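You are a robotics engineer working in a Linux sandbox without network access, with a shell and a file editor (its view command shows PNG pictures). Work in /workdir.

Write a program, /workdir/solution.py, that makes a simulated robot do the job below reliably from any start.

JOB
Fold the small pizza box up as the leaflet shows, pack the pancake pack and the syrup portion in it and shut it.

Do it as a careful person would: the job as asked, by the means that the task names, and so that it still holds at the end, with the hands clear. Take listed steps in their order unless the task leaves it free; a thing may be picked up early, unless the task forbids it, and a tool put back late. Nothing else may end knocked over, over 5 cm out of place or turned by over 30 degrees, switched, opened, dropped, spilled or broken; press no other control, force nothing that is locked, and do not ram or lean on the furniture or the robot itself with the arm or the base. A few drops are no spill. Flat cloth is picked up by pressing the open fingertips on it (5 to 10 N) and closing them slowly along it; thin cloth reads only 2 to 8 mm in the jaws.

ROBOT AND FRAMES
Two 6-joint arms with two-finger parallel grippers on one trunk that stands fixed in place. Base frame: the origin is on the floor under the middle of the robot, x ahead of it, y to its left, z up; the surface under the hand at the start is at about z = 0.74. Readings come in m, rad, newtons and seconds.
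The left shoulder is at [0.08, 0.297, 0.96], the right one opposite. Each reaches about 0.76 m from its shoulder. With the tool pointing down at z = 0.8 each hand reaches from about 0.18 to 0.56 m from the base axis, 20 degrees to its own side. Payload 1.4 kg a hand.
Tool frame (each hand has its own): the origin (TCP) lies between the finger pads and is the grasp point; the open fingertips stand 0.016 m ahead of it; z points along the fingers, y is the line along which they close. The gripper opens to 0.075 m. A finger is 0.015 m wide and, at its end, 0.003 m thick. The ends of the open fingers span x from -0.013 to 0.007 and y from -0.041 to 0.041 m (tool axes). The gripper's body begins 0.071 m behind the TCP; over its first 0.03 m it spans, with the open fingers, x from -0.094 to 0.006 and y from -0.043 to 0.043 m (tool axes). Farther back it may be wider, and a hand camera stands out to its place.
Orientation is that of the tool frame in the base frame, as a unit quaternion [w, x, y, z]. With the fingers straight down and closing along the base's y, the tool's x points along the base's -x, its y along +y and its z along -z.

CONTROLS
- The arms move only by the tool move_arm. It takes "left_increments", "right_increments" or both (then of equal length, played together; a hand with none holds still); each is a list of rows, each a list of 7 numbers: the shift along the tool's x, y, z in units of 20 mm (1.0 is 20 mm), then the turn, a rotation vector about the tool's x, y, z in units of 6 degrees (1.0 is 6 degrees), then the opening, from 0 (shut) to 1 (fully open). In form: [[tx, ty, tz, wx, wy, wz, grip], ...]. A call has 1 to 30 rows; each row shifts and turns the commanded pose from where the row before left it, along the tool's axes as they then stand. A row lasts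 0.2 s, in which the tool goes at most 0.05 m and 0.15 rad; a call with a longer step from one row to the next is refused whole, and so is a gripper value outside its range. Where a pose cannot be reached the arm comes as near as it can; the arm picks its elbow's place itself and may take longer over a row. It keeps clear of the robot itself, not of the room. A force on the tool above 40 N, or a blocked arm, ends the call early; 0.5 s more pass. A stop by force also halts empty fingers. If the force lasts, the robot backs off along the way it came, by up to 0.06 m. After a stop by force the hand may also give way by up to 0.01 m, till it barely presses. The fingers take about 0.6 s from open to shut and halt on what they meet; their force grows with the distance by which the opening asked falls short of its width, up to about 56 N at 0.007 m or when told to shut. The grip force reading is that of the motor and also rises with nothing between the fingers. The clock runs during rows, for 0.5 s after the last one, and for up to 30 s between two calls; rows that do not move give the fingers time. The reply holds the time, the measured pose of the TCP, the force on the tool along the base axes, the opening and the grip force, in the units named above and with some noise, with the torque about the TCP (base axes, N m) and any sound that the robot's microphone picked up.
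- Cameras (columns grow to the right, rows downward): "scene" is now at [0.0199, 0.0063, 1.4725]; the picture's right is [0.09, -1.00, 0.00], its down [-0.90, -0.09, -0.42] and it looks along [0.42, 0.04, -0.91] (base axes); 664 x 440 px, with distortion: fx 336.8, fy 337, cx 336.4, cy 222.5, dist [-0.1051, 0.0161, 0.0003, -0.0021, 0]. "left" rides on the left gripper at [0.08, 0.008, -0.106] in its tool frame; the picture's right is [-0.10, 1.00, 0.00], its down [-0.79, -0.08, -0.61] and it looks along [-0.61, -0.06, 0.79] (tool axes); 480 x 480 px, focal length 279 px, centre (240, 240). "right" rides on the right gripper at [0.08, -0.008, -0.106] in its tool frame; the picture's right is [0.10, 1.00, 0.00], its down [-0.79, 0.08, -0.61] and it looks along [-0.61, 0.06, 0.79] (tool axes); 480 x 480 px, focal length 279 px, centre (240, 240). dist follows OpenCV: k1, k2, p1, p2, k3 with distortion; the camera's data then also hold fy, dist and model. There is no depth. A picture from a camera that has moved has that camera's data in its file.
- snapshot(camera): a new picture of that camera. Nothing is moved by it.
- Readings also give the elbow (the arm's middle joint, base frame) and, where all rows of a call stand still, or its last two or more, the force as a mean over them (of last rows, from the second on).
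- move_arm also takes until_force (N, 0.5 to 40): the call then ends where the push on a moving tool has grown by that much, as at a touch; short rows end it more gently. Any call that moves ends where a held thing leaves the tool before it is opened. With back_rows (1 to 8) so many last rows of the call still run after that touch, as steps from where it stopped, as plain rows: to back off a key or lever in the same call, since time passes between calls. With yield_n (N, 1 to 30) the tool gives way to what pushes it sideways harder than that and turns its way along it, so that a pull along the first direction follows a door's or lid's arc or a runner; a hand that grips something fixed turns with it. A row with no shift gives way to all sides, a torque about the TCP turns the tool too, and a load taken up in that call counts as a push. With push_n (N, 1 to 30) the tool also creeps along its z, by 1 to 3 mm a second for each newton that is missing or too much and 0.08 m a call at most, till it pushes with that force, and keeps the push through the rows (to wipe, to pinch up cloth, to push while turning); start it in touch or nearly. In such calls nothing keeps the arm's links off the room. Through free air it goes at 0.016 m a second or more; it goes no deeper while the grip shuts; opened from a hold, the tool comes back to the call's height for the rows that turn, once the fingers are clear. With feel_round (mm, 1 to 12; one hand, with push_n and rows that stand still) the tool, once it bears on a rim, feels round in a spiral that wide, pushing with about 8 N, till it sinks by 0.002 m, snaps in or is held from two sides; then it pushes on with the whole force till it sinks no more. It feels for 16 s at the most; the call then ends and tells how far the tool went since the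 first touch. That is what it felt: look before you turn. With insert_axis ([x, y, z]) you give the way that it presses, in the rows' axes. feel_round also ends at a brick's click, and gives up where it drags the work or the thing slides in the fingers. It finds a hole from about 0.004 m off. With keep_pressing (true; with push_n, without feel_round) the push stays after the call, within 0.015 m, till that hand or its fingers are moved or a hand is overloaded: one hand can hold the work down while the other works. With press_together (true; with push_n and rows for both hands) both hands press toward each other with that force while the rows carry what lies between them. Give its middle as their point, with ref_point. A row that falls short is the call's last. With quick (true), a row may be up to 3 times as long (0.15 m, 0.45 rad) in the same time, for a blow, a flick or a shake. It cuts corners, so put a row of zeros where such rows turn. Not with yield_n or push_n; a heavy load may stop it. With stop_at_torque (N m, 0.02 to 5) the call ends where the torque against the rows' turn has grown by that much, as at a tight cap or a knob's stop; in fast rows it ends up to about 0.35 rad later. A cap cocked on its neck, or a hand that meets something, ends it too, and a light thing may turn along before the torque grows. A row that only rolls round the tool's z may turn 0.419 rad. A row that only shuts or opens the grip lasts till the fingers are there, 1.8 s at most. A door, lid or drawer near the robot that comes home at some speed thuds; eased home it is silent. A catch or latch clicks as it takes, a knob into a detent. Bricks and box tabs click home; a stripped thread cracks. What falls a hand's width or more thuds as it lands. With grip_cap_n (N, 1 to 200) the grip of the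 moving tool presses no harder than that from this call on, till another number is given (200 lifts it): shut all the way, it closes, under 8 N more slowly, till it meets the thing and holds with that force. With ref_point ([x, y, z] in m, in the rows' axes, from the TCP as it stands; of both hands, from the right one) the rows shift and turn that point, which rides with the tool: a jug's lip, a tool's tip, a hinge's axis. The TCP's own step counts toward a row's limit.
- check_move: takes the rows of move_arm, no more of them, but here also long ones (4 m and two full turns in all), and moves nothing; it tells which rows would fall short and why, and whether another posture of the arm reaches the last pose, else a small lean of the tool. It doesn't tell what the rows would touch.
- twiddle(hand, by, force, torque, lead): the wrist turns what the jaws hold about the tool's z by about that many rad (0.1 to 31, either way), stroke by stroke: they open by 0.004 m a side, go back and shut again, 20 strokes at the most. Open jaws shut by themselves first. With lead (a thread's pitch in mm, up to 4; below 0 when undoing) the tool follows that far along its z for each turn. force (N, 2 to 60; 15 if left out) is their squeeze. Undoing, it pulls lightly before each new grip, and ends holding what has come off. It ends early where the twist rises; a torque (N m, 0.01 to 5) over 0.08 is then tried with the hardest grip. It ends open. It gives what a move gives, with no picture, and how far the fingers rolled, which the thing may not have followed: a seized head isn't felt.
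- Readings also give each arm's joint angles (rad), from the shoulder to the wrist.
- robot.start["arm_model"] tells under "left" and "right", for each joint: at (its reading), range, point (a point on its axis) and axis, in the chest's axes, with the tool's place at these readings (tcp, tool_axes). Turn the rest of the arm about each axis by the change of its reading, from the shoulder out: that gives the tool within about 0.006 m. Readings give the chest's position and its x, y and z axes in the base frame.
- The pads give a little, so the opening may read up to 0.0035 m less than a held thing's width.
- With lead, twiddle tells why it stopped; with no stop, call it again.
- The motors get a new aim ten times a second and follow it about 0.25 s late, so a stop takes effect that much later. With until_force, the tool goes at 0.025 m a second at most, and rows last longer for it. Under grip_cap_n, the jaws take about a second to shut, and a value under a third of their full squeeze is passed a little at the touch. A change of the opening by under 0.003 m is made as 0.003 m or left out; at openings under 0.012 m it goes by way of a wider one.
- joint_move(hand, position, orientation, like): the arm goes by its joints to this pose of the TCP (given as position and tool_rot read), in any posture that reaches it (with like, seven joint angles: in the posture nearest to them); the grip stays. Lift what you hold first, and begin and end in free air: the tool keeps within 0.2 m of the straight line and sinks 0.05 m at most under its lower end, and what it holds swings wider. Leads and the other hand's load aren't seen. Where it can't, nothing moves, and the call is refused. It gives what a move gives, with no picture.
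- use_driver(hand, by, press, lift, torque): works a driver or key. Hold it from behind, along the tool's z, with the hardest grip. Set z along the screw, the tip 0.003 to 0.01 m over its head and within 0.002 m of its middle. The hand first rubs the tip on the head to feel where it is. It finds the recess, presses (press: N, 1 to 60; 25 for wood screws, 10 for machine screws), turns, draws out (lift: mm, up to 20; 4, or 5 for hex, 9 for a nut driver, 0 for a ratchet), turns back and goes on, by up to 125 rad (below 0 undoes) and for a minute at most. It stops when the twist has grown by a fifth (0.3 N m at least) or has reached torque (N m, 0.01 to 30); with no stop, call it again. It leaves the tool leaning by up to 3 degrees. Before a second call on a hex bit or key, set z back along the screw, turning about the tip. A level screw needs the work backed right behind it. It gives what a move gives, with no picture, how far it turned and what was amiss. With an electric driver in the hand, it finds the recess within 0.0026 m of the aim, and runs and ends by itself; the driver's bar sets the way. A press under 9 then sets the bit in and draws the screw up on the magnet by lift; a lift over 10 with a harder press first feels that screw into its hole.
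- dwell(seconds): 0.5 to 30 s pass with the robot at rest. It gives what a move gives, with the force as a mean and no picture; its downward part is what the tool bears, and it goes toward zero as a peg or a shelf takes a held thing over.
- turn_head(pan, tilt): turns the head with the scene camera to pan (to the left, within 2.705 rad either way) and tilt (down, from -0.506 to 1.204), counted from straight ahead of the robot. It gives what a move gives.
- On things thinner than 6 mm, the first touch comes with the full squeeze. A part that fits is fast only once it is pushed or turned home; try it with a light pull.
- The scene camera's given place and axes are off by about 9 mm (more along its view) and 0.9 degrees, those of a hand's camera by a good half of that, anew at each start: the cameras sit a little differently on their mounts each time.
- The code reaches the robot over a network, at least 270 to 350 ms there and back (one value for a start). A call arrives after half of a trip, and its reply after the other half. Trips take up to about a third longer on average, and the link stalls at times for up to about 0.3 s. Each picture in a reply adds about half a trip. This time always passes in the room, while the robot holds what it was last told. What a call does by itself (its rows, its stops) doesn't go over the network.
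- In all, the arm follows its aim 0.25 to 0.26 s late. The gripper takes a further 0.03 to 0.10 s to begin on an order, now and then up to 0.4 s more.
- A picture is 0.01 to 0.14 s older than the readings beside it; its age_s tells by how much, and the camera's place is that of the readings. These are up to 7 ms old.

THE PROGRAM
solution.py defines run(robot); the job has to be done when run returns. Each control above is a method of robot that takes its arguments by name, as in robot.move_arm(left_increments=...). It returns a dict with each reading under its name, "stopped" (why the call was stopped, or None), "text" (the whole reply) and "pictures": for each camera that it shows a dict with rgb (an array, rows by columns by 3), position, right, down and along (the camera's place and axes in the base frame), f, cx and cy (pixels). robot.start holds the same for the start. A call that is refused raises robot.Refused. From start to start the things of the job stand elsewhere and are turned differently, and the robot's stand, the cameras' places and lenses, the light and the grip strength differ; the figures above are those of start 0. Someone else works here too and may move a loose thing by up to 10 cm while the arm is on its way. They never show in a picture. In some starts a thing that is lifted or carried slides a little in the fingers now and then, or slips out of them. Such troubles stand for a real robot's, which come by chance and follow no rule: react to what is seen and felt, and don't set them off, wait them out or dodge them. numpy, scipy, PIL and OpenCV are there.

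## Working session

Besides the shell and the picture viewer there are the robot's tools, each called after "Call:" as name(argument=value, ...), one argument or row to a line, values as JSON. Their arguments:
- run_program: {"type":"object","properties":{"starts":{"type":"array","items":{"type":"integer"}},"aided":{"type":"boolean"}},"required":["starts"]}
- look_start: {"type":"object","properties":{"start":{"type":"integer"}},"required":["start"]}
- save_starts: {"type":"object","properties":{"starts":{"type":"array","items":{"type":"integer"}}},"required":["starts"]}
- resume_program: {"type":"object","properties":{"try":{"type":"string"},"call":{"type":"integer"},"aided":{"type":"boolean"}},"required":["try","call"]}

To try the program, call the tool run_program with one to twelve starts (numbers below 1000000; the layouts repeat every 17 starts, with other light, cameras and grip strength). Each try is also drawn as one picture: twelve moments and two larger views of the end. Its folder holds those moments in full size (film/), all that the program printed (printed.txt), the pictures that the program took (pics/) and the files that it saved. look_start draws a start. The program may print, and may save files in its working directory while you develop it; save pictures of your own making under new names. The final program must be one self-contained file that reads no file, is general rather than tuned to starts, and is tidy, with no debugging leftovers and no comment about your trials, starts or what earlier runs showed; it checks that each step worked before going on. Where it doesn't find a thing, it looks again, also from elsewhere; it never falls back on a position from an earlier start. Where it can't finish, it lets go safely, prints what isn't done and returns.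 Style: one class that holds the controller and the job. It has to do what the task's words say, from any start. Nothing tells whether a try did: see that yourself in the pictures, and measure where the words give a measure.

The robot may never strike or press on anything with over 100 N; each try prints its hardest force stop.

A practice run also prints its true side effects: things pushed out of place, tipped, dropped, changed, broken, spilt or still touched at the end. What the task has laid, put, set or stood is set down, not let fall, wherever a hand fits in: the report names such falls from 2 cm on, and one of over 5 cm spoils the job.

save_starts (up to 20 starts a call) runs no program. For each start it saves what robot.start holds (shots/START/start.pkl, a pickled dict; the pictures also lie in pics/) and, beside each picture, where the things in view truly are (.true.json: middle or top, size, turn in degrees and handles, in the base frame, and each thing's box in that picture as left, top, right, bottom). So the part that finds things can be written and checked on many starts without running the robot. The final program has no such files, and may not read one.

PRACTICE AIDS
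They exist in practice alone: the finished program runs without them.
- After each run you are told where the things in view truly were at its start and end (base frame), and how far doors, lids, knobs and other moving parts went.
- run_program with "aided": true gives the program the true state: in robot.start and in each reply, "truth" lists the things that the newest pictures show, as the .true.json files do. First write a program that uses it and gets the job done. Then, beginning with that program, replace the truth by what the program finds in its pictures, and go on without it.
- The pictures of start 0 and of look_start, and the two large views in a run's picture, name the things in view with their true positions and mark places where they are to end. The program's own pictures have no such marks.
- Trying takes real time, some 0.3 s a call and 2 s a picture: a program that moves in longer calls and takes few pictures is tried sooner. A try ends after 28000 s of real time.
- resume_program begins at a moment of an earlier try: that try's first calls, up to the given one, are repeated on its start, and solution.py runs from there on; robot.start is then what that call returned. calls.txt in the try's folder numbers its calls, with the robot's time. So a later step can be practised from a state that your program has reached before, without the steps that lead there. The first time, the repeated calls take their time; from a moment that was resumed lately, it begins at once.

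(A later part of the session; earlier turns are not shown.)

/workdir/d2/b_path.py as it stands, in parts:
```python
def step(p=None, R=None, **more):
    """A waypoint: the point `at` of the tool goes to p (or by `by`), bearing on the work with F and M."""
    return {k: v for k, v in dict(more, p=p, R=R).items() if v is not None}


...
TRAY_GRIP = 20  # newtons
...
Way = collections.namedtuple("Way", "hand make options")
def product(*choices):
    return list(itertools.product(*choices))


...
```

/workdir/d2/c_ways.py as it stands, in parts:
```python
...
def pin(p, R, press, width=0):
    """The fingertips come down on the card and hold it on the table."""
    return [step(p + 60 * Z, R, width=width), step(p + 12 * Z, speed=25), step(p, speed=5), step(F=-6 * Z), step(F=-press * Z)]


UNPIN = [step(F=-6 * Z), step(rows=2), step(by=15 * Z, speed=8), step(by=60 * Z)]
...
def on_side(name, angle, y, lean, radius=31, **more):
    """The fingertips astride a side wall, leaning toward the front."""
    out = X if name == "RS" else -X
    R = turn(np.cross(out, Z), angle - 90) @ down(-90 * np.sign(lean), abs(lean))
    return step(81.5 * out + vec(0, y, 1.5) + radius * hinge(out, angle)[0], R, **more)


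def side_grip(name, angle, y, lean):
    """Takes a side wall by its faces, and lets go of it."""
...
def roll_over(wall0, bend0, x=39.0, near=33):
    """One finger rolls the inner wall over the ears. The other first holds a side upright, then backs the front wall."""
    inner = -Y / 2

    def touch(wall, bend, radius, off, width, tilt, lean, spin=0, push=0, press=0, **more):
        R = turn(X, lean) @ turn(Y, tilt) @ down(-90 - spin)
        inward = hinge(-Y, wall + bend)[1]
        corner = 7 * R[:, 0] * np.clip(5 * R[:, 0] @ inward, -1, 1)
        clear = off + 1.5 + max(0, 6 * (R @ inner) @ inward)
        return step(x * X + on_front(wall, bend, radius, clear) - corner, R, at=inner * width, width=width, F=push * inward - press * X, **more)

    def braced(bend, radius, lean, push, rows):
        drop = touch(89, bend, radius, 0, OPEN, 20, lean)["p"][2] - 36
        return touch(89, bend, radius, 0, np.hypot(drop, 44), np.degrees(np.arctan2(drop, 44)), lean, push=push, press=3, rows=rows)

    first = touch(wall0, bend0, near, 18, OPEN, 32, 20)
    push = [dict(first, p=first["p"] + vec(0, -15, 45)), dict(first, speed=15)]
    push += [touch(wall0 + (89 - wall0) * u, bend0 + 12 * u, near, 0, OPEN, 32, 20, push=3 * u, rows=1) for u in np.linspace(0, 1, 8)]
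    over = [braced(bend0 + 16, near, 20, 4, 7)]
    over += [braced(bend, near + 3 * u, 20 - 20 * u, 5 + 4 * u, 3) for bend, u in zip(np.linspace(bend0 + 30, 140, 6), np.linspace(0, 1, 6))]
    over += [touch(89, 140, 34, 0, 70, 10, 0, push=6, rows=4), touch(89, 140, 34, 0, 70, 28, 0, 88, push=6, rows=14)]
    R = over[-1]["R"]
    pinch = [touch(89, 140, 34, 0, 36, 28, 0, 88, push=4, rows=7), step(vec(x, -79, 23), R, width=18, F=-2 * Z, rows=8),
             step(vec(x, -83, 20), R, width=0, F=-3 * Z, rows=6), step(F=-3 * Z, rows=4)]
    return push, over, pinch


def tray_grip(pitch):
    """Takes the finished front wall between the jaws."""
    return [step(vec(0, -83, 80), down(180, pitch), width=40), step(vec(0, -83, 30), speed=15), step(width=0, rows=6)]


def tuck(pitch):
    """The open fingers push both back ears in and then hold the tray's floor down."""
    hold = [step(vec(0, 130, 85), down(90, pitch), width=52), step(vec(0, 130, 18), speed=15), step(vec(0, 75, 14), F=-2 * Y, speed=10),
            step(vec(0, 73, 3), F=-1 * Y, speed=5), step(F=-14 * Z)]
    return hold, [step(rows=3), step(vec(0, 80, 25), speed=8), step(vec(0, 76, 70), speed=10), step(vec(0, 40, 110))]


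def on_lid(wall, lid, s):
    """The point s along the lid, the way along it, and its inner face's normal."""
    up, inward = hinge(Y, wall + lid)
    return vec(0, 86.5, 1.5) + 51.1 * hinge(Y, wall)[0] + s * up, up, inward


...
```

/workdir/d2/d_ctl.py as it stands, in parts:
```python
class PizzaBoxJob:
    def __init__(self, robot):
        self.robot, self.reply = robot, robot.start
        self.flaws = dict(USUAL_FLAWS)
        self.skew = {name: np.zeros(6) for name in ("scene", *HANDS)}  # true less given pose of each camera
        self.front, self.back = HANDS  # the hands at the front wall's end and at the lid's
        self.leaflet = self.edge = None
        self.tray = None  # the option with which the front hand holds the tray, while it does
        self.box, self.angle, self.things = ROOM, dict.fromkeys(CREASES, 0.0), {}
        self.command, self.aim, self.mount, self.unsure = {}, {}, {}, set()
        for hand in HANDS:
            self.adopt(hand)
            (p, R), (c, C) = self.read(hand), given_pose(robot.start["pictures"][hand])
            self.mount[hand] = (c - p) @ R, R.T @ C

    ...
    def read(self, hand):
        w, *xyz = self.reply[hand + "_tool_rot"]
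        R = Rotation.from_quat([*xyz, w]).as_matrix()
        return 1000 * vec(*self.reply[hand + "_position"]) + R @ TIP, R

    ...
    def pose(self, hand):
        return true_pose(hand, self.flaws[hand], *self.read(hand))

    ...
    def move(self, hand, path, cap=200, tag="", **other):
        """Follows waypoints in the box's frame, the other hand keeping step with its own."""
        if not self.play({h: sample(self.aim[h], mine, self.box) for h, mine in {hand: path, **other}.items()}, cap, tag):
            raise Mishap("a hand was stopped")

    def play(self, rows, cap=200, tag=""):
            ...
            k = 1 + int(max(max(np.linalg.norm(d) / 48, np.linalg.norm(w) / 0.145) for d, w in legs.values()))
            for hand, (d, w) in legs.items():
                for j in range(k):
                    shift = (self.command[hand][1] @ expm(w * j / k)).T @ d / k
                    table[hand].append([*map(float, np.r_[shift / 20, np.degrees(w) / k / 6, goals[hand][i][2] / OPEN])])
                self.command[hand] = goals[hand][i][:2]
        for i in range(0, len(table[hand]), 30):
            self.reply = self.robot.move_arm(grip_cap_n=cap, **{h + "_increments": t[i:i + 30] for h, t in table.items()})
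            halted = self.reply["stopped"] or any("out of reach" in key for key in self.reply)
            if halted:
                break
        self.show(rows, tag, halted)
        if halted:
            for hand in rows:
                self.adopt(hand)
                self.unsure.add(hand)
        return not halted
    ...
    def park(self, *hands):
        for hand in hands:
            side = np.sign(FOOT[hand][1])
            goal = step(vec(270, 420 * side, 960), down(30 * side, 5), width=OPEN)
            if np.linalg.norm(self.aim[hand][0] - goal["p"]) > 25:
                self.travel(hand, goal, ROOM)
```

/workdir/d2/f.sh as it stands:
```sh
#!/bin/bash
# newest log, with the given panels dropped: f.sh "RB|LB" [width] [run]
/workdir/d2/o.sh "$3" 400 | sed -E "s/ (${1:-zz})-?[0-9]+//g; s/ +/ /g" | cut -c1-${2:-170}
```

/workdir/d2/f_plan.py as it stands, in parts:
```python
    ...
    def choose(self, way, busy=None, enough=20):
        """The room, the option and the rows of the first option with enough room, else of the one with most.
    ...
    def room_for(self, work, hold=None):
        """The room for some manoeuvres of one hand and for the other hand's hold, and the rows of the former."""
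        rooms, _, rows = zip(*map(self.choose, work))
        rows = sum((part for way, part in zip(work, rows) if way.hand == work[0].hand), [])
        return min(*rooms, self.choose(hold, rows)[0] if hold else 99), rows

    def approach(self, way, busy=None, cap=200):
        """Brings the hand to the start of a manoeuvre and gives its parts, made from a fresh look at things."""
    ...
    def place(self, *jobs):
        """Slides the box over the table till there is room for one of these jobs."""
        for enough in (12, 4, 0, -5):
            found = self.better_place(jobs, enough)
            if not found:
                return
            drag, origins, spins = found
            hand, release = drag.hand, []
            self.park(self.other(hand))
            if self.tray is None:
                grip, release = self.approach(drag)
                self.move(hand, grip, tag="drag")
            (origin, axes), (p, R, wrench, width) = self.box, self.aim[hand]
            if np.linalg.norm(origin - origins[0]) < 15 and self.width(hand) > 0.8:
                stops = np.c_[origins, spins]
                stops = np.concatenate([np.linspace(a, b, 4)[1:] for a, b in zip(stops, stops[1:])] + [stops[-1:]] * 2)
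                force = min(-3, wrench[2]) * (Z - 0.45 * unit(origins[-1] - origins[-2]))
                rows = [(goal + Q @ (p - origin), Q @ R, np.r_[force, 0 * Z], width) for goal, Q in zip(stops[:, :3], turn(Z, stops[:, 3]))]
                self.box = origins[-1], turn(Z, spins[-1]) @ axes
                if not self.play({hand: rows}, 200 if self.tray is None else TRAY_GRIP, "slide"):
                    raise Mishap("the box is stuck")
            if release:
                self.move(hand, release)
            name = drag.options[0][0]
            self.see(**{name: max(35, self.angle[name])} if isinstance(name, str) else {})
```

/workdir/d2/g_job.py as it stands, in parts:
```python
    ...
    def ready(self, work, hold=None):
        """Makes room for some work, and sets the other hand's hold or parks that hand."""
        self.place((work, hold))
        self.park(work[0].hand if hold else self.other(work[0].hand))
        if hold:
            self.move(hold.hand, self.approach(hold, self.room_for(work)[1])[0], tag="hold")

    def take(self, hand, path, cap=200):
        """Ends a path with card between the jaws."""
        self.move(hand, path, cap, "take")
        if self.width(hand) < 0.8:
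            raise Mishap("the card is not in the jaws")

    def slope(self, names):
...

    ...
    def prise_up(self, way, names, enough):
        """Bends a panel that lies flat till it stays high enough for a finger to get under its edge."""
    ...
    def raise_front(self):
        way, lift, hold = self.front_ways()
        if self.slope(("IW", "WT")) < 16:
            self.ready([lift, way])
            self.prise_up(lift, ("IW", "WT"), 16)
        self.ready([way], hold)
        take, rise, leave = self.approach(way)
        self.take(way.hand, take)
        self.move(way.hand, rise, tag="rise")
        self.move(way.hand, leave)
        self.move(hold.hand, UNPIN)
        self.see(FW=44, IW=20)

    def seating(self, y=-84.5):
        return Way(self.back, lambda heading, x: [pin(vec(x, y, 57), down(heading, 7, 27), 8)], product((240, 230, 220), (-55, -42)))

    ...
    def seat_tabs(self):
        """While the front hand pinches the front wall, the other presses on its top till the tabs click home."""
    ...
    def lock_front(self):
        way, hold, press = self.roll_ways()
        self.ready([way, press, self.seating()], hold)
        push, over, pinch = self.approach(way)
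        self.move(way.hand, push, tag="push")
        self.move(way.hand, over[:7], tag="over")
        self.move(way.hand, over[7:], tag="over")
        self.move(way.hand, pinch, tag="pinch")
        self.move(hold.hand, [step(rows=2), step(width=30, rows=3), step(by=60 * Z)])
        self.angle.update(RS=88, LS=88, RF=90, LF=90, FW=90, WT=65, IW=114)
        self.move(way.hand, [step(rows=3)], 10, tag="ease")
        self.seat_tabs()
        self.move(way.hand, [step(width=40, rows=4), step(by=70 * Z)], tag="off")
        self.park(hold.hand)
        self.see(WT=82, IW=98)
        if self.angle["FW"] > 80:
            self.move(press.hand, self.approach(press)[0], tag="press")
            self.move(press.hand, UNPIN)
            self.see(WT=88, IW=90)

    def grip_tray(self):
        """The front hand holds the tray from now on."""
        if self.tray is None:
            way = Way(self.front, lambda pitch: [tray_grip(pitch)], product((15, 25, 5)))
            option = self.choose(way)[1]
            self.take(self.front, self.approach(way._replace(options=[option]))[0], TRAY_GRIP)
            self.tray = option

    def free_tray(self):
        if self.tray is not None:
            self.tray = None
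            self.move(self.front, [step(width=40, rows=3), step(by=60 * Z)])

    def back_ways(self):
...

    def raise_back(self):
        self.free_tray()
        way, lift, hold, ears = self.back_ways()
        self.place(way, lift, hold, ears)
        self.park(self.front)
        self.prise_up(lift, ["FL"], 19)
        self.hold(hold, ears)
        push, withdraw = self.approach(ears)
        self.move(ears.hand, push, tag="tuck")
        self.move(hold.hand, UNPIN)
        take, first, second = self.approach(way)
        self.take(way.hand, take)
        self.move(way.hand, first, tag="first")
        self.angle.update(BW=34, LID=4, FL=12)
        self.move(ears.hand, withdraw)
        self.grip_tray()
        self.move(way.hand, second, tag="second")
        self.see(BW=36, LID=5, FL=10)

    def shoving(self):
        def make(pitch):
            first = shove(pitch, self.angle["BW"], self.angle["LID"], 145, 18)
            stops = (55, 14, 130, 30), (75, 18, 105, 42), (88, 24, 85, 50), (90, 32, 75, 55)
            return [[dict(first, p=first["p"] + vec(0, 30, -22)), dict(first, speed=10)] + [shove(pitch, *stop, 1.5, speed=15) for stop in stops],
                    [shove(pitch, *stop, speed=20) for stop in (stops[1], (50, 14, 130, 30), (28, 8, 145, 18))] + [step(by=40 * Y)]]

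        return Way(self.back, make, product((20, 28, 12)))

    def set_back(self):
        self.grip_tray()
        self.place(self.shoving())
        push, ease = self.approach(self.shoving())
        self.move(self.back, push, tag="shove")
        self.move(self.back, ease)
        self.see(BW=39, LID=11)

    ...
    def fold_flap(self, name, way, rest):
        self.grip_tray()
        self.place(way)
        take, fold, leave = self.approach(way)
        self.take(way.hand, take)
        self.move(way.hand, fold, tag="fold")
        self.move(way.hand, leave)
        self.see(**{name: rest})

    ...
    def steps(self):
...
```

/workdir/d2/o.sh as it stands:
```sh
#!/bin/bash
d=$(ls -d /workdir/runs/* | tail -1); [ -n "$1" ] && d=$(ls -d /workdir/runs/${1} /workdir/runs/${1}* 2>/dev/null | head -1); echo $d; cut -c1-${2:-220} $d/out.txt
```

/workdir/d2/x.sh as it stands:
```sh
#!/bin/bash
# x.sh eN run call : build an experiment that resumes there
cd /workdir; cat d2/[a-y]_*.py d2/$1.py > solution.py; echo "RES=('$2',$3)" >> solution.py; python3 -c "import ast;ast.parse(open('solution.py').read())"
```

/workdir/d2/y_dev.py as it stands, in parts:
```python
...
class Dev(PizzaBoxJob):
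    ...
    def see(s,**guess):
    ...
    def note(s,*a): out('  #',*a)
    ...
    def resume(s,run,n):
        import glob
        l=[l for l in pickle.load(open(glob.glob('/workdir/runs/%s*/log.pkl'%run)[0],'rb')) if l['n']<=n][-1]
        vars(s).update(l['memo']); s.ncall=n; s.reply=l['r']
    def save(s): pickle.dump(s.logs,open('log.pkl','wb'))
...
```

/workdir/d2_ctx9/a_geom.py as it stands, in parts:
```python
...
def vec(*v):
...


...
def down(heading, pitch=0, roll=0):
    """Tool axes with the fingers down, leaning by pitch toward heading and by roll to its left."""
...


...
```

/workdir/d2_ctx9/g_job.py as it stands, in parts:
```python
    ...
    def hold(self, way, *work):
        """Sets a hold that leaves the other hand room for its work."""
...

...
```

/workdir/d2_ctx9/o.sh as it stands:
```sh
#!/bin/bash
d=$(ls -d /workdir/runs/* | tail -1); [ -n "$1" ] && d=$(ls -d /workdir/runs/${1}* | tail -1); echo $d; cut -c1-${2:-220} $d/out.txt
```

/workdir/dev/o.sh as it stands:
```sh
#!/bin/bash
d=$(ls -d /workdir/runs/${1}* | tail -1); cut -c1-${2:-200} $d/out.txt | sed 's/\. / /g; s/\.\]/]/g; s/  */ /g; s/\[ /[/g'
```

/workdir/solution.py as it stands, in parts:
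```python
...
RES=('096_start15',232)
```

```bash
cd /workdir; python3 - <<'E'
s=open('d2/c_ways.py').read()
s=s.replace('''    pinch = [touch(89, 140, 34, 0, 36, 28, 0, 88, push=4, rows=7), step(vec(x, -79, 23), R, width=18, F=-2 * Z, rows=8),
             step(vec(x, -83, 20), R, width=0, F=-3 * Z, rows=6), step(F=-3 * Z, rows=4)]
    return push, over, pinch
''','''    over += [step(vec(x, -84, 30), R, width=40, rows=7)]
    return push, over, [step(vec(x, -82, 22), R, width=0, F=-2 * Z, rows=4), step(F=-3 * Z, rows=6)]
''')
open('d2/c_ways.py','w').write(s)
s=open('d2/g_job.py').read()
s=s.replace("product((240, 230, 220), (-55, -42))","product((240, 228, 216), (-55, -40))").replace("down(heading, 7, 27), 8)","down(heading, 9, 27), 8)")
open('d2/g_job.py','w').write(s)
E
d2/x.sh e3 096_start15 232
```

```text
(no output)
```

Call:
resume_program(
  try="096_start15",
  call=232,
  aided=true,
)

```text
start 15: the program ran to its end; ended at 621 s after 28 calls; force stops 0; side effects: none; picture: runs/102_start15/film.png
truly, at the start (base frame, m): small pizza box middle [0.366, 0.077, 0.741], turned -177.0 degrees; pancake pack middle [0.451, 0.386, 0.751], turned 76.0 degrees; small pizza box inside top [0.366, 0.075, 0.743], turned -177.0 degrees; syrup portion middle [0.339, -0.407, 0.749], turned 131.0 degrees; small pizza box lid flap middle [0.384, -0.244, 0.741], turned to 0.0 degrees (shut 90.0, open 0.0); small pizza box right lid wing middle [0.282, -0.151, 0.741], turned to 0.0 degrees (shut 90.0, open 0.0); small pizza box inner wall middle [0.356, 0.246, 0.741], turned to -0.0 degrees (shut 90.0, open 0.0); small pizza box wall top middle [0.358, 0.218, 0.741], turned to -0.0 degrees (shut 90.0, open 0.0); small pizza box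 lid middle [0.378, -0.142, 0.741], turned to 0.0 degrees (shut 90.0, open 0.0); small pizza box right front ear middle [0.252, 0.183, 0.741], turned to -0.0 degrees (shut 90.0, open 0.0); small pizza box front wall middle [0.359, 0.189, 0.741], turned to -0.0 degrees (shut 90.0, open 0.0); small pizza box left lid wing middle [0.475, -0.14, 0.741], turned to 0.0 degrees (shut 90.0, open 0.0)
truly, at the end (base frame, m): small pizza box middle [0.409, -0.024, 0.741], turned 159.0 degrees; small pizza box inside top [0.408, -0.025, 0.743], turned 159.0 degrees; syrup portion middle [0.339, -0.407, 0.749], turned 131.0 degrees; small pizza box lid flap middle [0.291, -0.323, 0.742], turned to 0.0 degrees (shut 90.0, open 0.0); small pizza box lid middle [0.329, -0.228, 0.741], turned to 0.0 degrees (shut 90.0, open 0.0); small pizza box left lid wing middle [0.417, -0.266, 0.742], turned to 0.2 degrees (shut 90.0, open 0.0); small pizza box left back ear middle [0.432, -0.138, 0.772], turned to 60.3 degrees (shut 90.0, open 0.0); small pizza box back wall middle [0.368, -0.128, 0.741], turned to -0.0 degrees (shut 90.0, open 0.0); small pizza box right front ear middle [0.386, 0.082, 0.773], turned to 76.6 degrees (shut 90.0, open 0.0); small pizza box wall top middle [0.452, 0.087, 0.784], turned to 44.7 degrees (shut 90.0, open 0.0); small pizza box inner wall middle [0.444, 0.065, 0.799], turned to 58.5 degrees (shut 90.0, open 0.0)
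truly, parts that move: small pizza box lid flap turns from 90 (shut) to 0 (open) degrees: 0 at the start, 0 to 0 on the way, 0 at the end; small pizza box right lid wing turns from 90 (shut) to 0 (open) degrees: 0 at the start, 0 to 0.1 on the way, 0.1 at the end; small pizza box inner wall turns from 90 (shut) to 0 (open) degrees: -0 at the start, -0 to 109.4 on the way, 58.5 at the end; small pizza box wall top turns from 90 (shut) to 0 (open) degrees: -0 at the start, -0 to 85.6 on the way, 44.7 at the end; small pizza box lid turns from 90 (shut) to 0 (open) degrees: 0 at the start, -0.1 to 0.1 on the way, 0 at the end; small pizza box right front ear turns from 90 (shut) to 0 (open) degrees: -0 at the start, -0 to 95.6 on the way, 76.6 at the end; small pizza box front wall turns from 90 (shut) to 0 (open) degrees: -0 at the start, -0 to 90.5 on the way, 50.6 at the end; small pizza box left lid wing turns from 90 (shut) to 0 (open) degrees: 0 at the start, 0 to 0.2 on the way, 0.2 at the end
```

```bash
cd /workdir; d2/f.sh "RB|LB|RF|LF"
```

```text
/workdir/runs/102_start15
 # place -14 -> 19 cost 0 [ 0 -1 0]
drag[236] r[94 8 31] e[0 -2 1] F[0 -1 -1] w2/58 | box[395 2] y156 RS66 LS66 FW43 IW22 
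slide[237] r[93 7 31] e[-1 -3 1] F[-1 3 -2] w2/58 | box[396 -22] y156 RS65 LS66 FW43 IW22 
 see[239] box[396 -23] y156 RS65 LS66 FW43 IW22
hold[242] r[-82 52 32] e[0 2 0] F[1 1 -11] w2/58 | box[396 -23] y156 RS65 LS89 FW39 IW22 
push[245] l[78 -65 63] e[7 4 -3] F[-1 3 -1] w75/0 | box[396 -23] y156 RS64 LS89 FW90 WT6 IW31 
over[246] l[54 -65 32] e[-7 -12 -3] F[-3 -4 -4] w44/0 | box[402 -20] y154 RS89 LS90 FW88 WT86 IW59 
over[247] l[43 -80 30] e[4 4 0] F[0 -1 0] w40/1 | box[404 -19] y153 RS88 LS90 FW87 WT78 IW56 
pinch[248] l[44 -85 28] e[5 -3 6] F[-2 2 -8] w9/58 | box[404 -24] y156 RS88 LS91 FW90 WT71 IW109 
ease[250] l[38 -84 29] e[-1 -2 7] F[-2 0 -4] w9/12 | box[412 -27] y157 RS88 LS88 FW90 WT71 IW109 
 # choose -26
 File "solution.py", line 1285, in lock_front
 self.seat_tabs()
 ~~~~~~~~~~~~~~^^
 File "solution.py", line 1263, in seat_tabs
 self.move(self.back, self.approach(self.seating(y))[0], tag="seat")
 ~~~~~~~~~~~~~^^^^^^^^^^^^^^^^^
 File "solution.py", line 1018, in approach
 raise Mishap("there is no room")
<run_path>.Mishap: there is no room

END robot 598 s, real 55 s, cpu 6 s, calls 252
```

```bash
cd /workdir; python3 - <<'E'
s=open('d2/f_plan.py').read()
s=s.replace('''        if self.tray is not None:
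            return [Way(self.front, lambda pitch: [tray_grip(pitch), []], [self.tray])]
''','''        if self.tray:
            return [Way(self.front, lambda _: [[self.tray], []], [(None,)])]
''')
s=s.replace("if self.tray is None:\n                grip","if not self.tray:\n                grip").replace("200 if self.tray is None else TRAY_GRIP","TRAY_GRIP if self.tray else 200")
open('d2/f_plan.py','w').write(s)
s=open('d2/d_ctl.py').read()
s=s.replace("# the option with which the front hand holds the tray, while it does","# the waypoint at which the front hand holds the front wall, while it does")
open('d2/d_ctl.py','w').write(s)
s=open('d2/g_job.py').read()
s=s.replace("self.ready([way, press, self.seating()], hold)","self.ready([way], hold)")
s=s.replace('''        self.move(way.hand, [step(rows=3)], 10, tag="ease")
        self.seat_tabs()
        self.move(way.hand, [step(width=40, rows=4), step(by=70 * Z)], tag="off")
        self.park(hold.hand)
        self.see(WT=82, IW=98)
        if self.angle["FW"] > 80:
''','''        self.tray = pinch[0]
        self.see()
        self.place(([self.seating()], None))
        self.move(way.hand, [step(rows=3)], 10, tag="ease")
        self.seat_tabs()
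        self.free_tray()
        self.see(WT=82, IW=98)
        if self.angle["FW"] > 80:
            self.ready([press])
''')
s=s.replace('''        if self.tray is None:
            way = Way(self.front, lambda pitch: [tray_grip(pitch)], product((15, 25, 5)))
            option = self.choose(way)[1]
            self.take(self.front, self.approach(way._replace(options=[option]))[0], TRAY_GRIP)
            self.tray = option
''','''        if not self.tray:
            path, = self.approach(Way(self.front, lambda pitch: [tray_grip(pitch)], product((15, 25, 5))))
            self.take(self.front, path, TRAY_GRIP)
            self.tray = dict(path[0], **path[1], width=0)
''').replace("if self.tray is not None:","if self.tray:")
s=s.replace("product((240, 228, 216), (-55, -40))","product((245, 232, 220), (-55, -40))").replace("down(heading, 9, 27), 8)","down(heading, 8, 27), 8)")
open('d2/g_job.py','w').write(s)
s=open('d2/f_plan.py').read()
s=s.replace("        rows = sum((part for way, part in zip(work, rows) if way.hand == work[0].hand), [])\n","        rows = sum(rows, [])\n")
open('d2/f_plan.py','w').write(s)
E
d2/x.sh e3 096_start15 232
```

```text
(no output)
```

Call:
resume_program(
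  try="096_start15",
  call=232,
  aided=true,
)

```text
start 15: the program ran to its end; ended at 652 s after 41 calls; force stops 0; side effects: none; picture: runs/103_start15/film.png
truly, at the start (base frame, m): small pizza box middle [0.366, 0.077, 0.741], turned -177.0 degrees; pancake pack middle [0.451, 0.386, 0.751], turned 76.0 degrees; small pizza box inside top [0.366, 0.075, 0.743], turned -177.0 degrees; syrup portion middle [0.339, -0.407, 0.749], turned 131.0 degrees; small pizza box lid flap middle [0.384, -0.244, 0.741], turned to 0.0 degrees (shut 90.0, open 0.0); small pizza box right lid wing middle [0.282, -0.151, 0.741], turned to 0.0 degrees (shut 90.0, open 0.0); small pizza box inner wall middle [0.356, 0.246, 0.741], turned to -0.0 degrees (shut 90.0, open 0.0); small pizza box wall top middle [0.358, 0.218, 0.741], turned to -0.0 degrees (shut 90.0, open 0.0); small pizza box lid middle [0.378, -0.142, 0.741], turned to 0.0 degrees (shut 90.0, open 0.0); small pizza box right front ear middle [0.252, 0.183, 0.741], turned to -0.0 degrees (shut 90.0, open 0.0); small pizza box front wall middle [0.359, 0.189, 0.741], turned to -0.0 degrees (shut 90.0, open 0.0); small pizza box left lid wing middle [0.475, -0.14, 0.741], turned to 0.0 degrees (shut 90.0, open 0.0)
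truly, at the end (base frame, m): small pizza box middle [0.377, -0.029, 0.742], turned 158.0 degrees; small pizza box inside top [0.376, -0.03, 0.743], turned 158.0 degrees; syrup portion middle [0.339, -0.407, 0.749], turned 131.0 degrees; small pizza box lid flap middle [0.255, -0.327, 0.742], turned to 0.0 degrees (shut 90.0, open 0.0); small pizza box left lid wing middle [0.382, -0.272, 0.742], turned to 0.2 degrees (shut 90.0, open 0.0); small pizza box lid middle [0.294, -0.232, 0.741], turned to 0.1 degrees (shut 90.0, open 0.0); small pizza box left back ear middle [0.393, -0.141, 0.768], turned to 60.3 degrees (shut 90.0, open 0.0); small pizza box back wall middle [0.334, -0.133, 0.742], turned to -0.1 degrees (shut 90.0, open 0.0); small pizza box right front ear middle [0.359, 0.068, 0.768], turned to 89.6 degrees (shut 90.0, open 0.0); small pizza box wall top middle [0.408, 0.049, 0.793], turned to 83.8 degrees (shut 90.0, open 0.0)
truly, parts that move: small pizza box lid flap turns from 90 (shut) to 0 (open) degrees: 0 at the start, 0 to 0 on the way, 0 at the end; small pizza box right lid wing turns from 90 (shut) to 0 (open) degrees: 0 at the start, 0 to 0.1 on the way, 0.1 at the end; small pizza box inner wall turns from 90 (shut) to 0 (open) degrees: -0 at the start, -0 to 109.6 on the way, 95.3 at the end; small pizza box wall top turns from 90 (shut) to 0 (open) degrees: -0 at the start, -0 to 83.8 on the way, 83.8 at the end; small pizza box lid turns from 90 (shut) to 0 (open) degrees: 0 at the start, -0.5 to 0.2 on the way, 0.1 at the end; small pizza box right front ear turns from 90 (shut) to 0 (open) degrees: -0 at the start, -0 to 95.3 on the way, 89.6 at the end; small pizza box front wall turns from 90 (shut) to 0 (open) degrees: -0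 at the start, -0 to 90.5 on the way, 89.5 at the end; small pizza box left lid wing turns from 90 (shut) to 0 (open) degrees: 0 at the start, 0 to 0.2 on the way, 0.2 at the end
```

```bash
cd /workdir; d2/f.sh "RB|LB|RF|LF"
```

```text
/workdir/runs/103_start15
hold[236] r[-81 53 33] e[1 3 1] F[-2 -2 -12] w2/58 | box[396 3] y155 RS66 LS90 FW39 IW22 
push[239] l[77 -66 62] e[6 3 -4] F[0 1 -1] w75/0 | box[396 3] y155 RS65 LS90 FW90 WT6 IW30 
over[240] l[52 -66 31] e[-9 -12 -3] F[-4 -4 -5] w44/0 r[-3 2 1] | box[403 6] y153 RS90 LS90 FW87 WT82 IW63 
over[241] l[42 -81 29] e[3 3 -1] F[-2 1 0] w40/1 | box[405 8] y153 RS88 LS90 FW87 WT76 IW60 
pinch[242] l[45 -86 27] e[6 -4 5] F[-4 3 -8] w9/58 | box[405 4] y154 RS88 LS91 FW90 WT72 IW108 
 # place -77 -> 20 cost 1 [-2 -1 1]
slide[246] l[42 -77 28] e[-7 0 6] F[1 1 -6] w9/20 | box[380 -28] y165 t2 z0.744 RS88 LS88 FW90 WT71 IW110 
 # place -13 -> 13 cost 2 [ 0 0 -1]
slide[248] l[59 -77 27] e[-1 4 5] F[-1 0 -6] w9/20 | box[372 -32] y157 t1 z0.743 RS88 LS88 FW90 WT70 IW110 
ease[250] l[52 -85 27] e[-2 3 5] F[-2 0 -4] w9/13 | box[372 -31] y157 t1 z0.743 RS88 LS88 FW90 WT70 IW110 
seat[253] r[-49 -67 26] e[6 18 -31] F[-4 -4 -1] r[5 -1 0] | box[376 -30] y158 RS88 LS88 FW90 WT70 IW110 
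 tight {'r reach': 4}
 tight {'r reach': 4}
seat[256] r[-39 -83 53] e[1 5 -4] F[2 1 -9] | box[376 -29] y158 RS88 LS88 FW90 WT71 IW109 
seat[257] r[-39 -82 52] e[1 6 -5] F[-2 -2 -14] | box[376 -29] y158 t1 z0.742 RS88 LS88 FW90 WT71 IW109 
seat[258] r[-38 -81 52] e[2 7 -5] F[-1 -2 -17] | box[376 -29] y158 t1 z0.743 RS88 LS88 FW90 WT73 IW108 
seat[259] r[-39 -81 50] e[1 7 -7] F[-1 -4 -22] | box[376 -29] y158 t1 z0.743 RS89 LS89 FW90 WT80 IW100 [('heard', 'click, click')] 
 see[262] box[377 -29] y158 RS89 LS89 FW90 WT79 IW100
press[266] l[6 -83 50] e[6 -1 -6] F[-1 -1 -22] | box[377 -29] y158 RS89 LS89 FW90 WT83 IW96 
 see[268] box[377 -29] y158 RS89 LS89 FW90 WT84 IW95
END robot 636 s, real 94 s, cpu 10 s, calls 268
```

```bash
cd /workdir; python3 - <<'E'
s=open('d2/g_job.py').read()
a=s.index("    def seating(self"); b=s.index("    def grip_tray(self):")
s=s[:a]+'''    def rolling(self):
        def steady(lean):
            return [side_grip("LS", self.angle["LS"], 50, lean)[0] + [on_side("LS", 90, 50, lean, F=-3 * Z, rows=3), step(F=-9 * Z, rows=2)]]

        return [Way(self.front, lambda: roll_over(self.angle["FW"], self.slope(("IW", "WT"))), [()])], Way(self.back, steady, product((25, 18, 32)))

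    def seating(self, y=-87):
        return Way(self.back, lambda heading, x: [pin(vec(x, y, 55), down(heading, 8, 27), 8), [step(F=-19 * Z), step(F=-19 * Z, rows=2)]],
                   product((245, 232, 220), (-55, -40)))

    def seat_tabs(self):
        """While the front hand pinches the front wall, the other presses on its top till the tabs click home."""
        y = -87
        for _ in range(5):
            self.move(self.front, [step(width=0, rows=5)], 10)
            touch, press = self.approach(self.seating(y))
            self.move(self.back, touch, tag="seat")
            tip, clicks = (self.pose(self.back)[0] - self.box[0]) @ self.box[1], self.clicks
            if tip[2] > 45:
                self.move(self.back, press, tag="seat")
                self.move(self.front, [step(width=17, rows=4)], tag="ease")
                self.move(self.back, [step(F=-23 * Z), step(F=-23 * Z, rows=2)], tag="seat")
            else:
                y -= 3.5 * np.sign(tip[1] + 83)
            self.move(self.back, UNPIN)
            if self.clicks > clicks:
                return

    def lock_front(self):
        (way,), hold = job = self.rolling()
        self.ready(*job)
        push, over, pinch = self.approach(way)
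        self.move(way.hand, push, tag="push")
        self.move(way.hand, over[:7], tag="over")
        self.move(way.hand, over[7:], tag="over")
        self.take(way.hand, pinch)
        self.move(hold.hand, [step(rows=2), step(width=30, rows=3), step(by=60 * Z)])
        self.tray = pinch[0]
        self.see(RS=88, LS=88, RF=90, LF=90, FW=90, WT=68, IW=111)
        self.place(([self.seating()], None))
        self.seat_tabs()
        self.free_tray()
        self.see(WT=82, IW=98)
        if self.angle["FW"] > 80:
            press = Way(self.front, lambda pitch: [pin(vec(0, -83, 55), down(-90, pitch), 27)], product((0, -8, 8)))
            self.ready([press])
            self.move(press.hand, self.approach(press)[0], tag="press")
            self.move(press.hand, UNPIN)
            self.see(WT=87, IW=92)

'''+s[b:]
open('d2/g_job.py','w').write(s)
s=open('d2/d_ctl.py').read()
s=s.replace('''            halted = self.reply["stopped"]''','''            self.clicks += "click" in self.reply.get("heard", "")
            halted = self.reply["stopped"]''').replace("        self.leaflet = self.edge = None\n","        self.leaflet = self.edge = None\n        self.clicks = 0\n")
open('d2/d_ctl.py','w').write(s)
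E
d2/x.sh e3 100_start15 265
```

```text
(no output)
```

Call:
resume_program(
  try="100_start15",
  call=265,
  aided=true,
)

```text
start 15: the program ran to its end; ended at 670 s after 18 calls; force stops 0; side effects: none; picture: runs/104_start15/film.png
truly, at the start (base frame, m): small pizza box middle [0.366, 0.077, 0.741], turned -177.0 degrees; pancake pack middle [0.451, 0.386, 0.751], turned 76.0 degrees; small pizza box inside top [0.366, 0.075, 0.743], turned -177.0 degrees; syrup portion middle [0.339, -0.407, 0.749], turned 131.0 degrees; small pizza box lid flap middle [0.384, -0.244, 0.741], turned to 0.0 degrees (shut 90.0, open 0.0); small pizza box right lid wing middle [0.282, -0.151, 0.741], turned to 0.0 degrees (shut 90.0, open 0.0); small pizza box inner wall middle [0.356, 0.246, 0.741], turned to -0.0 degrees (shut 90.0, open 0.0); small pizza box wall top middle [0.358, 0.218, 0.741], turned to -0.0 degrees (shut 90.0, open 0.0); small pizza box lid middle [0.378, -0.142, 0.741], turned to 0.0 degrees (shut 90.0, open 0.0); small pizza box right front ear middle [0.252, 0.183, 0.741], turned to -0.0 degrees (shut 90.0, open 0.0); small pizza box front wall middle [0.359, 0.189, 0.741], turned to -0.0 degrees (shut 90.0, open 0.0); small pizza box left lid wing middle [0.475, -0.14, 0.741], turned to 0.0 degrees (shut 90.0, open 0.0)
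truly, at the end (base frame, m): small pizza box middle [0.433, 0.033, 0.741], turned 157.0 degrees; small pizza box inside top [0.432, 0.031, 0.743], turned 157.0 degrees; syrup portion middle [0.339, -0.407, 0.749], turned 131.0 degrees; small pizza box lid flap middle [0.309, -0.264, 0.742], turned to 0.1 degrees (shut 90.0, open 0.0); small pizza box lid middle [0.349, -0.17, 0.741], turned to -0.0 degrees (shut 90.0, open 0.0); small pizza box left lid wing middle [0.437, -0.21, 0.742], turned to 0.2 degrees (shut 90.0, open 0.0); small pizza box right front ear middle [0.412, 0.138, 0.773], turned to 78.1 degrees (shut 90.0, open 0.0); small pizza box wall top middle [0.479, 0.142, 0.784], turned to 42.4 degrees (shut 90.0, open 0.0); small pizza box inner wall middle [0.47, 0.121, 0.798], turned to 61.8 degrees (shut 90.0, open 0.0); small pizza box front wall middle [0.473, 0.128, 0.761], turned to 50.5 degrees (shut 90.0, open 0.0); small pizza box left back ear middle [0.46, -0.097, 0.769], turned to 26.3 degrees (shut 90.0, open 0.0); small pizza box back wall middle [0.39, -0.071, 0.741], turned to 0.0 degrees (shut 90.0, open 0.0)
truly, parts that move: small pizza box lid flap turns from 90 (shut) to 0 (open) degrees: 0 at the start, 0 to 0.1 on the way, 0.1 at the end; small pizza box right lid wing turns from 90 (shut) to 0 (open) degrees: 0 at the start, 0 to 0.3 on the way, 0.3 at the end; small pizza box inner wall turns from 90 (shut) to 0 (open) degrees: -0 at the start, -0 to 112.8 on the way, 61.8 at the end; small pizza box wall top turns from 90 (shut) to 0 (open) degrees: -0 at the start, -0 to 80.3 on the way, 42.4 at the end; small pizza box lid turns from 90 (shut) to 0 (open) degrees: 0 at the start, -0.1 to 0.1 on the way, -0 at the end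; small pizza box right front ear turns from 90 (shut) to 0 (open) degrees: -0 at the start, -0 to 137.6 on the way, 78.1 at the end; small pizza box front wall turns from 90 (shut) to 0 (open) degrees: -0 at the start, -0 to 90.5 on the way, 50.5 at the end; small pizza box left lid wing turns from 90 (shut) to 0 (open) degrees: 0 at the start, 0 to 0.2 on the way, 0.2 at the end
```

```bash
cd /workdir; d2/f.sh "RB|LB"
```

```text
/workdir/runs/104_start15
hold[271] r[-74 62 16] e[7 12 -17] F[-3 -4 -5] w2/58 | box[427 31] y157 RS73 LS88 RF73 LF85 FW48 WT41 IW60 
push[275] l[68 -43 38] e[-3 -2 6] F[-2 1 -4] w75/0 | box[427 31] y157 RS85 LS88 RF138 LF90 FW90 WT41 IW56 
over[276] l[51 -67 50] e[-10 -13 15] F[-6 -2 -14] w46/0 | box[432 30] y157 RS92 LS89 RF110 LF88 FW71 WT52 IW66 
over[277] l[21 -87 51] e[-18 -3 21] F[-3 1 -10] w41/5 r[0 4 0] | box[437 31] y156 RS92 LS89 RF107 LF88 FW70 WT42 IW78 
take[278] l[15 -92 53] e[-24 -10 31] F[-5 2 -20] r[-2 6 1] | box[438 30] y156 RS90 LS90 RF93 LF88 FW64 WT58 IW60 
 File "solution.py", line 1500, in experiment
 j.resume(*RES); j.lock_front()
 ~~~~~~~~~~~~^^
 File "solution.py", line 1285, in lock_front
 self.take(way.hand, pinch)
 ~~~~~~~~~^^^^^^^^^^^^^^^^^
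 File "solution.py", line 1152, in take
 raise Mishap("the card is not in the jaws")
<run_path>.Mishap: the card is not in the jaws

END robot 653 s, real 31 s, cpu 3 s, calls 278
```

```bash
cd /workdir; python3 - <<'E'
s=open('d2/c_ways.py').read()
a=s.index("def tuck("); b=s.index("def on_lid(")
s=s[:a]+'''def tuck(pitch):
    """The open fingers push both back ears in and then hold the tray's floor down."""
    return [[step(vec(0, 130, 85), down(90, pitch), width=52), step(vec(0, 130, 18), speed=15), step(vec(0, 75, 14), F=-2 * Y, speed=10),
             step(vec(0, 73, 3), F=-1 * Y, speed=5), step(F=-14 * Z)]]


UNTUCK = [step(rows=3), step(vec(0, 80, 25), speed=8), step(vec(0, 76, 70), speed=10), step(vec(0, 40, 110))]


'''+s[b:]
open('d2/c_ways.py','w').write(s)
s=open('d2/g_job.py').read()
a=s.index("    def raise_back(self):"); b=s.index("    def shoving(self):")
s=s[:a]+'''    def raise_back(self):
        self.free_tray()
        way, lift, hold, ears = self.back_ways()
        if self.angle["FL"] < 18:
            self.ready([lift, way])
            self.prise_up(lift, ["FL"], 18)
        self.place(([way, hold], ears))
        self.park(self.front)
        self.move(hold.hand, self.approach(hold, self.choose(ears)[2])[0], tag="hold")
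        self.move(ears.hand, self.approach(ears)[0], tag="tuck")
        self.move(hold.hand, UNPIN)
        self.angle.update(RB=98, LB=98)
        take, first, second = self.approach(way)
        self.take(way.hand, take)
        self.move(way.hand, first, tag="first")
        self.angle.update(BW=34, LID=4, FL=12, RB=80, LB=80)
        self.move(ears.hand, UNTUCK)
        self.grip_tray()
        self.move(way.hand, second, tag="second")
        self.see(BW=36, LID=5, FL=10)

'''+s[b:]
s=s.replace("        self.place(self.shoving())\n","        self.place(([self.shoving()], None))\n").replace("        self.place(way)\n        take, fold, leave","        self.place(([way], None))\n        take, fold, leave")
open('d2/g_job.py','w').write(s)
s=open('d2/y_dev.py').read()
s=s.replace("vars(s).update(l['memo']);","vars(s).update(l['memo']); s.clicks=getattr(s,'clicks',0);")
open('d2/y_dev.py','w').write(s)
E
cat > d2/e3.py <<'E'
CAMS=('scene',)
def experiment(j):
    j.resume(*RES)
    for s in j.steps()[6:]:
        j.note("==",s[0]); s[2](*s[3:])
E
d2/x.sh e3 103_start15 268
```

```text
(no output)
```

Call:
resume_program(
  try="103_start15",
  call=268,
  aided=true,
)

```text
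start 15: the program ran to its end; ended at 750 s after 36 calls; force stops 0; side effects: none; picture: runs/105_start15/film.png
truly, at the start (base frame, m): small pizza box middle [0.366, 0.077, 0.741], turned -177.0 degrees; pancake pack middle [0.451, 0.386, 0.751], turned 76.0 degrees; small pizza box inside top [0.366, 0.075, 0.743], turned -177.0 degrees; syrup portion middle [0.339, -0.407, 0.749], turned 131.0 degrees; small pizza box lid flap middle [0.384, -0.244, 0.741], turned to 0.0 degrees (shut 90.0, open 0.0); small pizza box right lid wing middle [0.282, -0.151, 0.741], turned to 0.0 degrees (shut 90.0, open 0.0); small pizza box inner wall middle [0.356, 0.246, 0.741], turned to -0.0 degrees (shut 90.0, open 0.0); small pizza box wall top middle [0.358, 0.218, 0.741], turned to -0.0 degrees (shut 90.0, open 0.0); small pizza box lid middle [0.378, -0.142, 0.741], turned to 0.0 degrees (shut 90.0, open 0.0); small pizza box right front ear middle [0.252, 0.183, 0.741], turned to -0.0 degrees (shut 90.0, open 0.0); small pizza box front wall middle [0.359, 0.189, 0.741], turned to -0.0 degrees (shut 90.0, open 0.0); small pizza box left lid wing middle [0.475, -0.14, 0.741], turned to 0.0 degrees (shut 90.0, open 0.0)
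truly, at the end (base frame, m): small pizza box middle [0.327, 0.036, 0.741], turned -157.0 degrees; syrup portion middle [0.339, -0.407, 0.749], turned 131.0 degrees; small pizza box right lid wing middle [0.326, -0.207, 0.742], turned to 0.2 degrees (shut 90.0, open 0.0); small pizza box lid flap middle [0.454, -0.258, 0.749], turned to 21.2 degrees (shut 90.0, open 0.0); small pizza box wall top middle [0.293, 0.113, 0.793], turned to 83.8 degrees (shut 90.0, open 0.0); small pizza box left front ear middle [0.342, 0.134, 0.767], turned to 89.6 degrees (shut 90.0, open 0.0); small pizza box front wall middle [0.292, 0.116, 0.767], turned to 89.5 degrees (shut 90.0, open 0.0); small pizza box inner wall middle [0.295, 0.109, 0.768], turned to 95.4 degrees (shut 90.0, open 0.0); small pizza box lid middle [0.414, -0.165, 0.741], turned to -0.0 degrees (shut 90.0, open 0.0); small pizza box right front ear middle [0.245, 0.092, 0.768], turned to 89.6 degrees (shut 90.0, open 0.0); small pizza box left side middle [0.402, 0.069, 0.767], turned to 89.3 degrees (shut 90.0, open 0.0); small pizza box back wall middle [0.371, -0.067, 0.741], turned to 0.0 degrees (shut 90.0, open 0.0); small pizza box left lid wing middle [0.504, -0.13, 0.742], turned to 0.3 degrees (shut 90.0, open 0.0)
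truly, parts that move: small pizza box lid flap turns from 90 (shut) to 0 (open) degrees: 0 at the start, 0 to 53.5 on the way, 21.2 at the end; small pizza box right lid wing turns from 90 (shut) to 0 (open) degrees: 0 at the start, 0 to 0.2 on the way, 0.2 at the end; small pizza box inner wall turns from 90 (shut) to 0 (open) degrees: -0 at the start, -0 to 109.6 on the way, 95.4 at the end; small pizza box wall top turns from 90 (shut) to 0 (open) degrees: -0 at the start, -0 to 83.8 on the way, 83.8 at the end; small pizza box lid turns from 90 (shut) to 0 (open) degrees: 0 at the start, -0.3 to 0.2 on the way, -0 at the end; small pizza box right front ear turns from 90 (shut) to 0 (open) degrees: -0 at the start, -0 to 95.3 on the way, 89.6 at the end; small pizza box front wall turns from 90 (shut) to 0 (open) degrees: -0 at the start, -0 to 90.5 on the way, 89.5 at the end; small pizza box left lid wing turns from 90 (shut) to 0 (open) degrees: 0 at the start, 0 to 0.3 on the way, 0.3 at the end
```

```bash
cd /workdir; d2/f.sh "RF|LF|RS|LS|FW|WT|IW"
```

```text
/workdir/runs/105_start15
 # == raising the back wall
 # place -39 -> 20 cost 2 [0 2 3]
drag[272] r[81 9 32] e[-1 -1 0] F[0 0 -1] w2/58 | box[376 -28] y158 RB68 LB60 
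slide[273] r[83 10 32] e[1 0 -1] F[-1 -1 -4] w2/58 | box[376 18] y-179 RB68 LB60 
 see[275] box[376 19] y-178 RB68 LB60
roll[279] r[-1 312 19] e[-1 -1 0] F[-2 -2 -17] w38/13 | box[377 18] y-178 RB68 LB60 FL54 
 see[281] box[382 25] y-180 RB68 LB60 FL21
 # place -6 -> 1 cost 1 [-2 0 1]
drag[284] r[81 10 32] e[-1 0 0] F[0 1 -1] w2/58 | box[381 25] y-180 RB68 LB60 FL21 
slide[285] r[79 7 32] e[-3 -3 0] F[1 1 -5] w2/58 | box[344 29] y-172 RB68 LB60 FL21 
 see[287] box[343 28] y-172 RB68 LB60 FL21
 # place 0 -> 4 cost 1 [0 0 2]
drag[289] r[80 9 33] e[-2 -1 0] F[0 1 0] w2/58 | box[344 28] y-172 RB68 LB60 FL21 
slide[290] r[80 6 33] e[-2 -4 0] F[-1 2 -4] w2/58 | box[341 31] y-156 RB68 LB60 FL21 
 see[292] box[342 31] y-156 RB68 LB60 FL21
hold[295] r[0 261 4] e[0 1 1] F[-2 1 -16] | box[342 31] y-156 RB68 LB60 FL21 
tuck[298] l[2 66 2] e[2 -7 -1] F[0 0 -17] w52/0 | box[342 31] y-156 RB134 LB68 FL21 
 # choose -14
 File "solution.py", line 1506, in experiment
 j.note("==",s[0]); s[2](*s[3:])
 ~~~~^^^^^^^^
 File "solution.py", line 1336, in raise_back
 take, first, second = self.approach(way)
 ~~~~~~~~~~~~~^^^^^
 File "solution.py", line 1022, in approach
 raise Mishap("there is no room")
<run_path>.Mishap: there is no room

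END robot 731 s, real 68 s, cpu 11 s, calls 299
```

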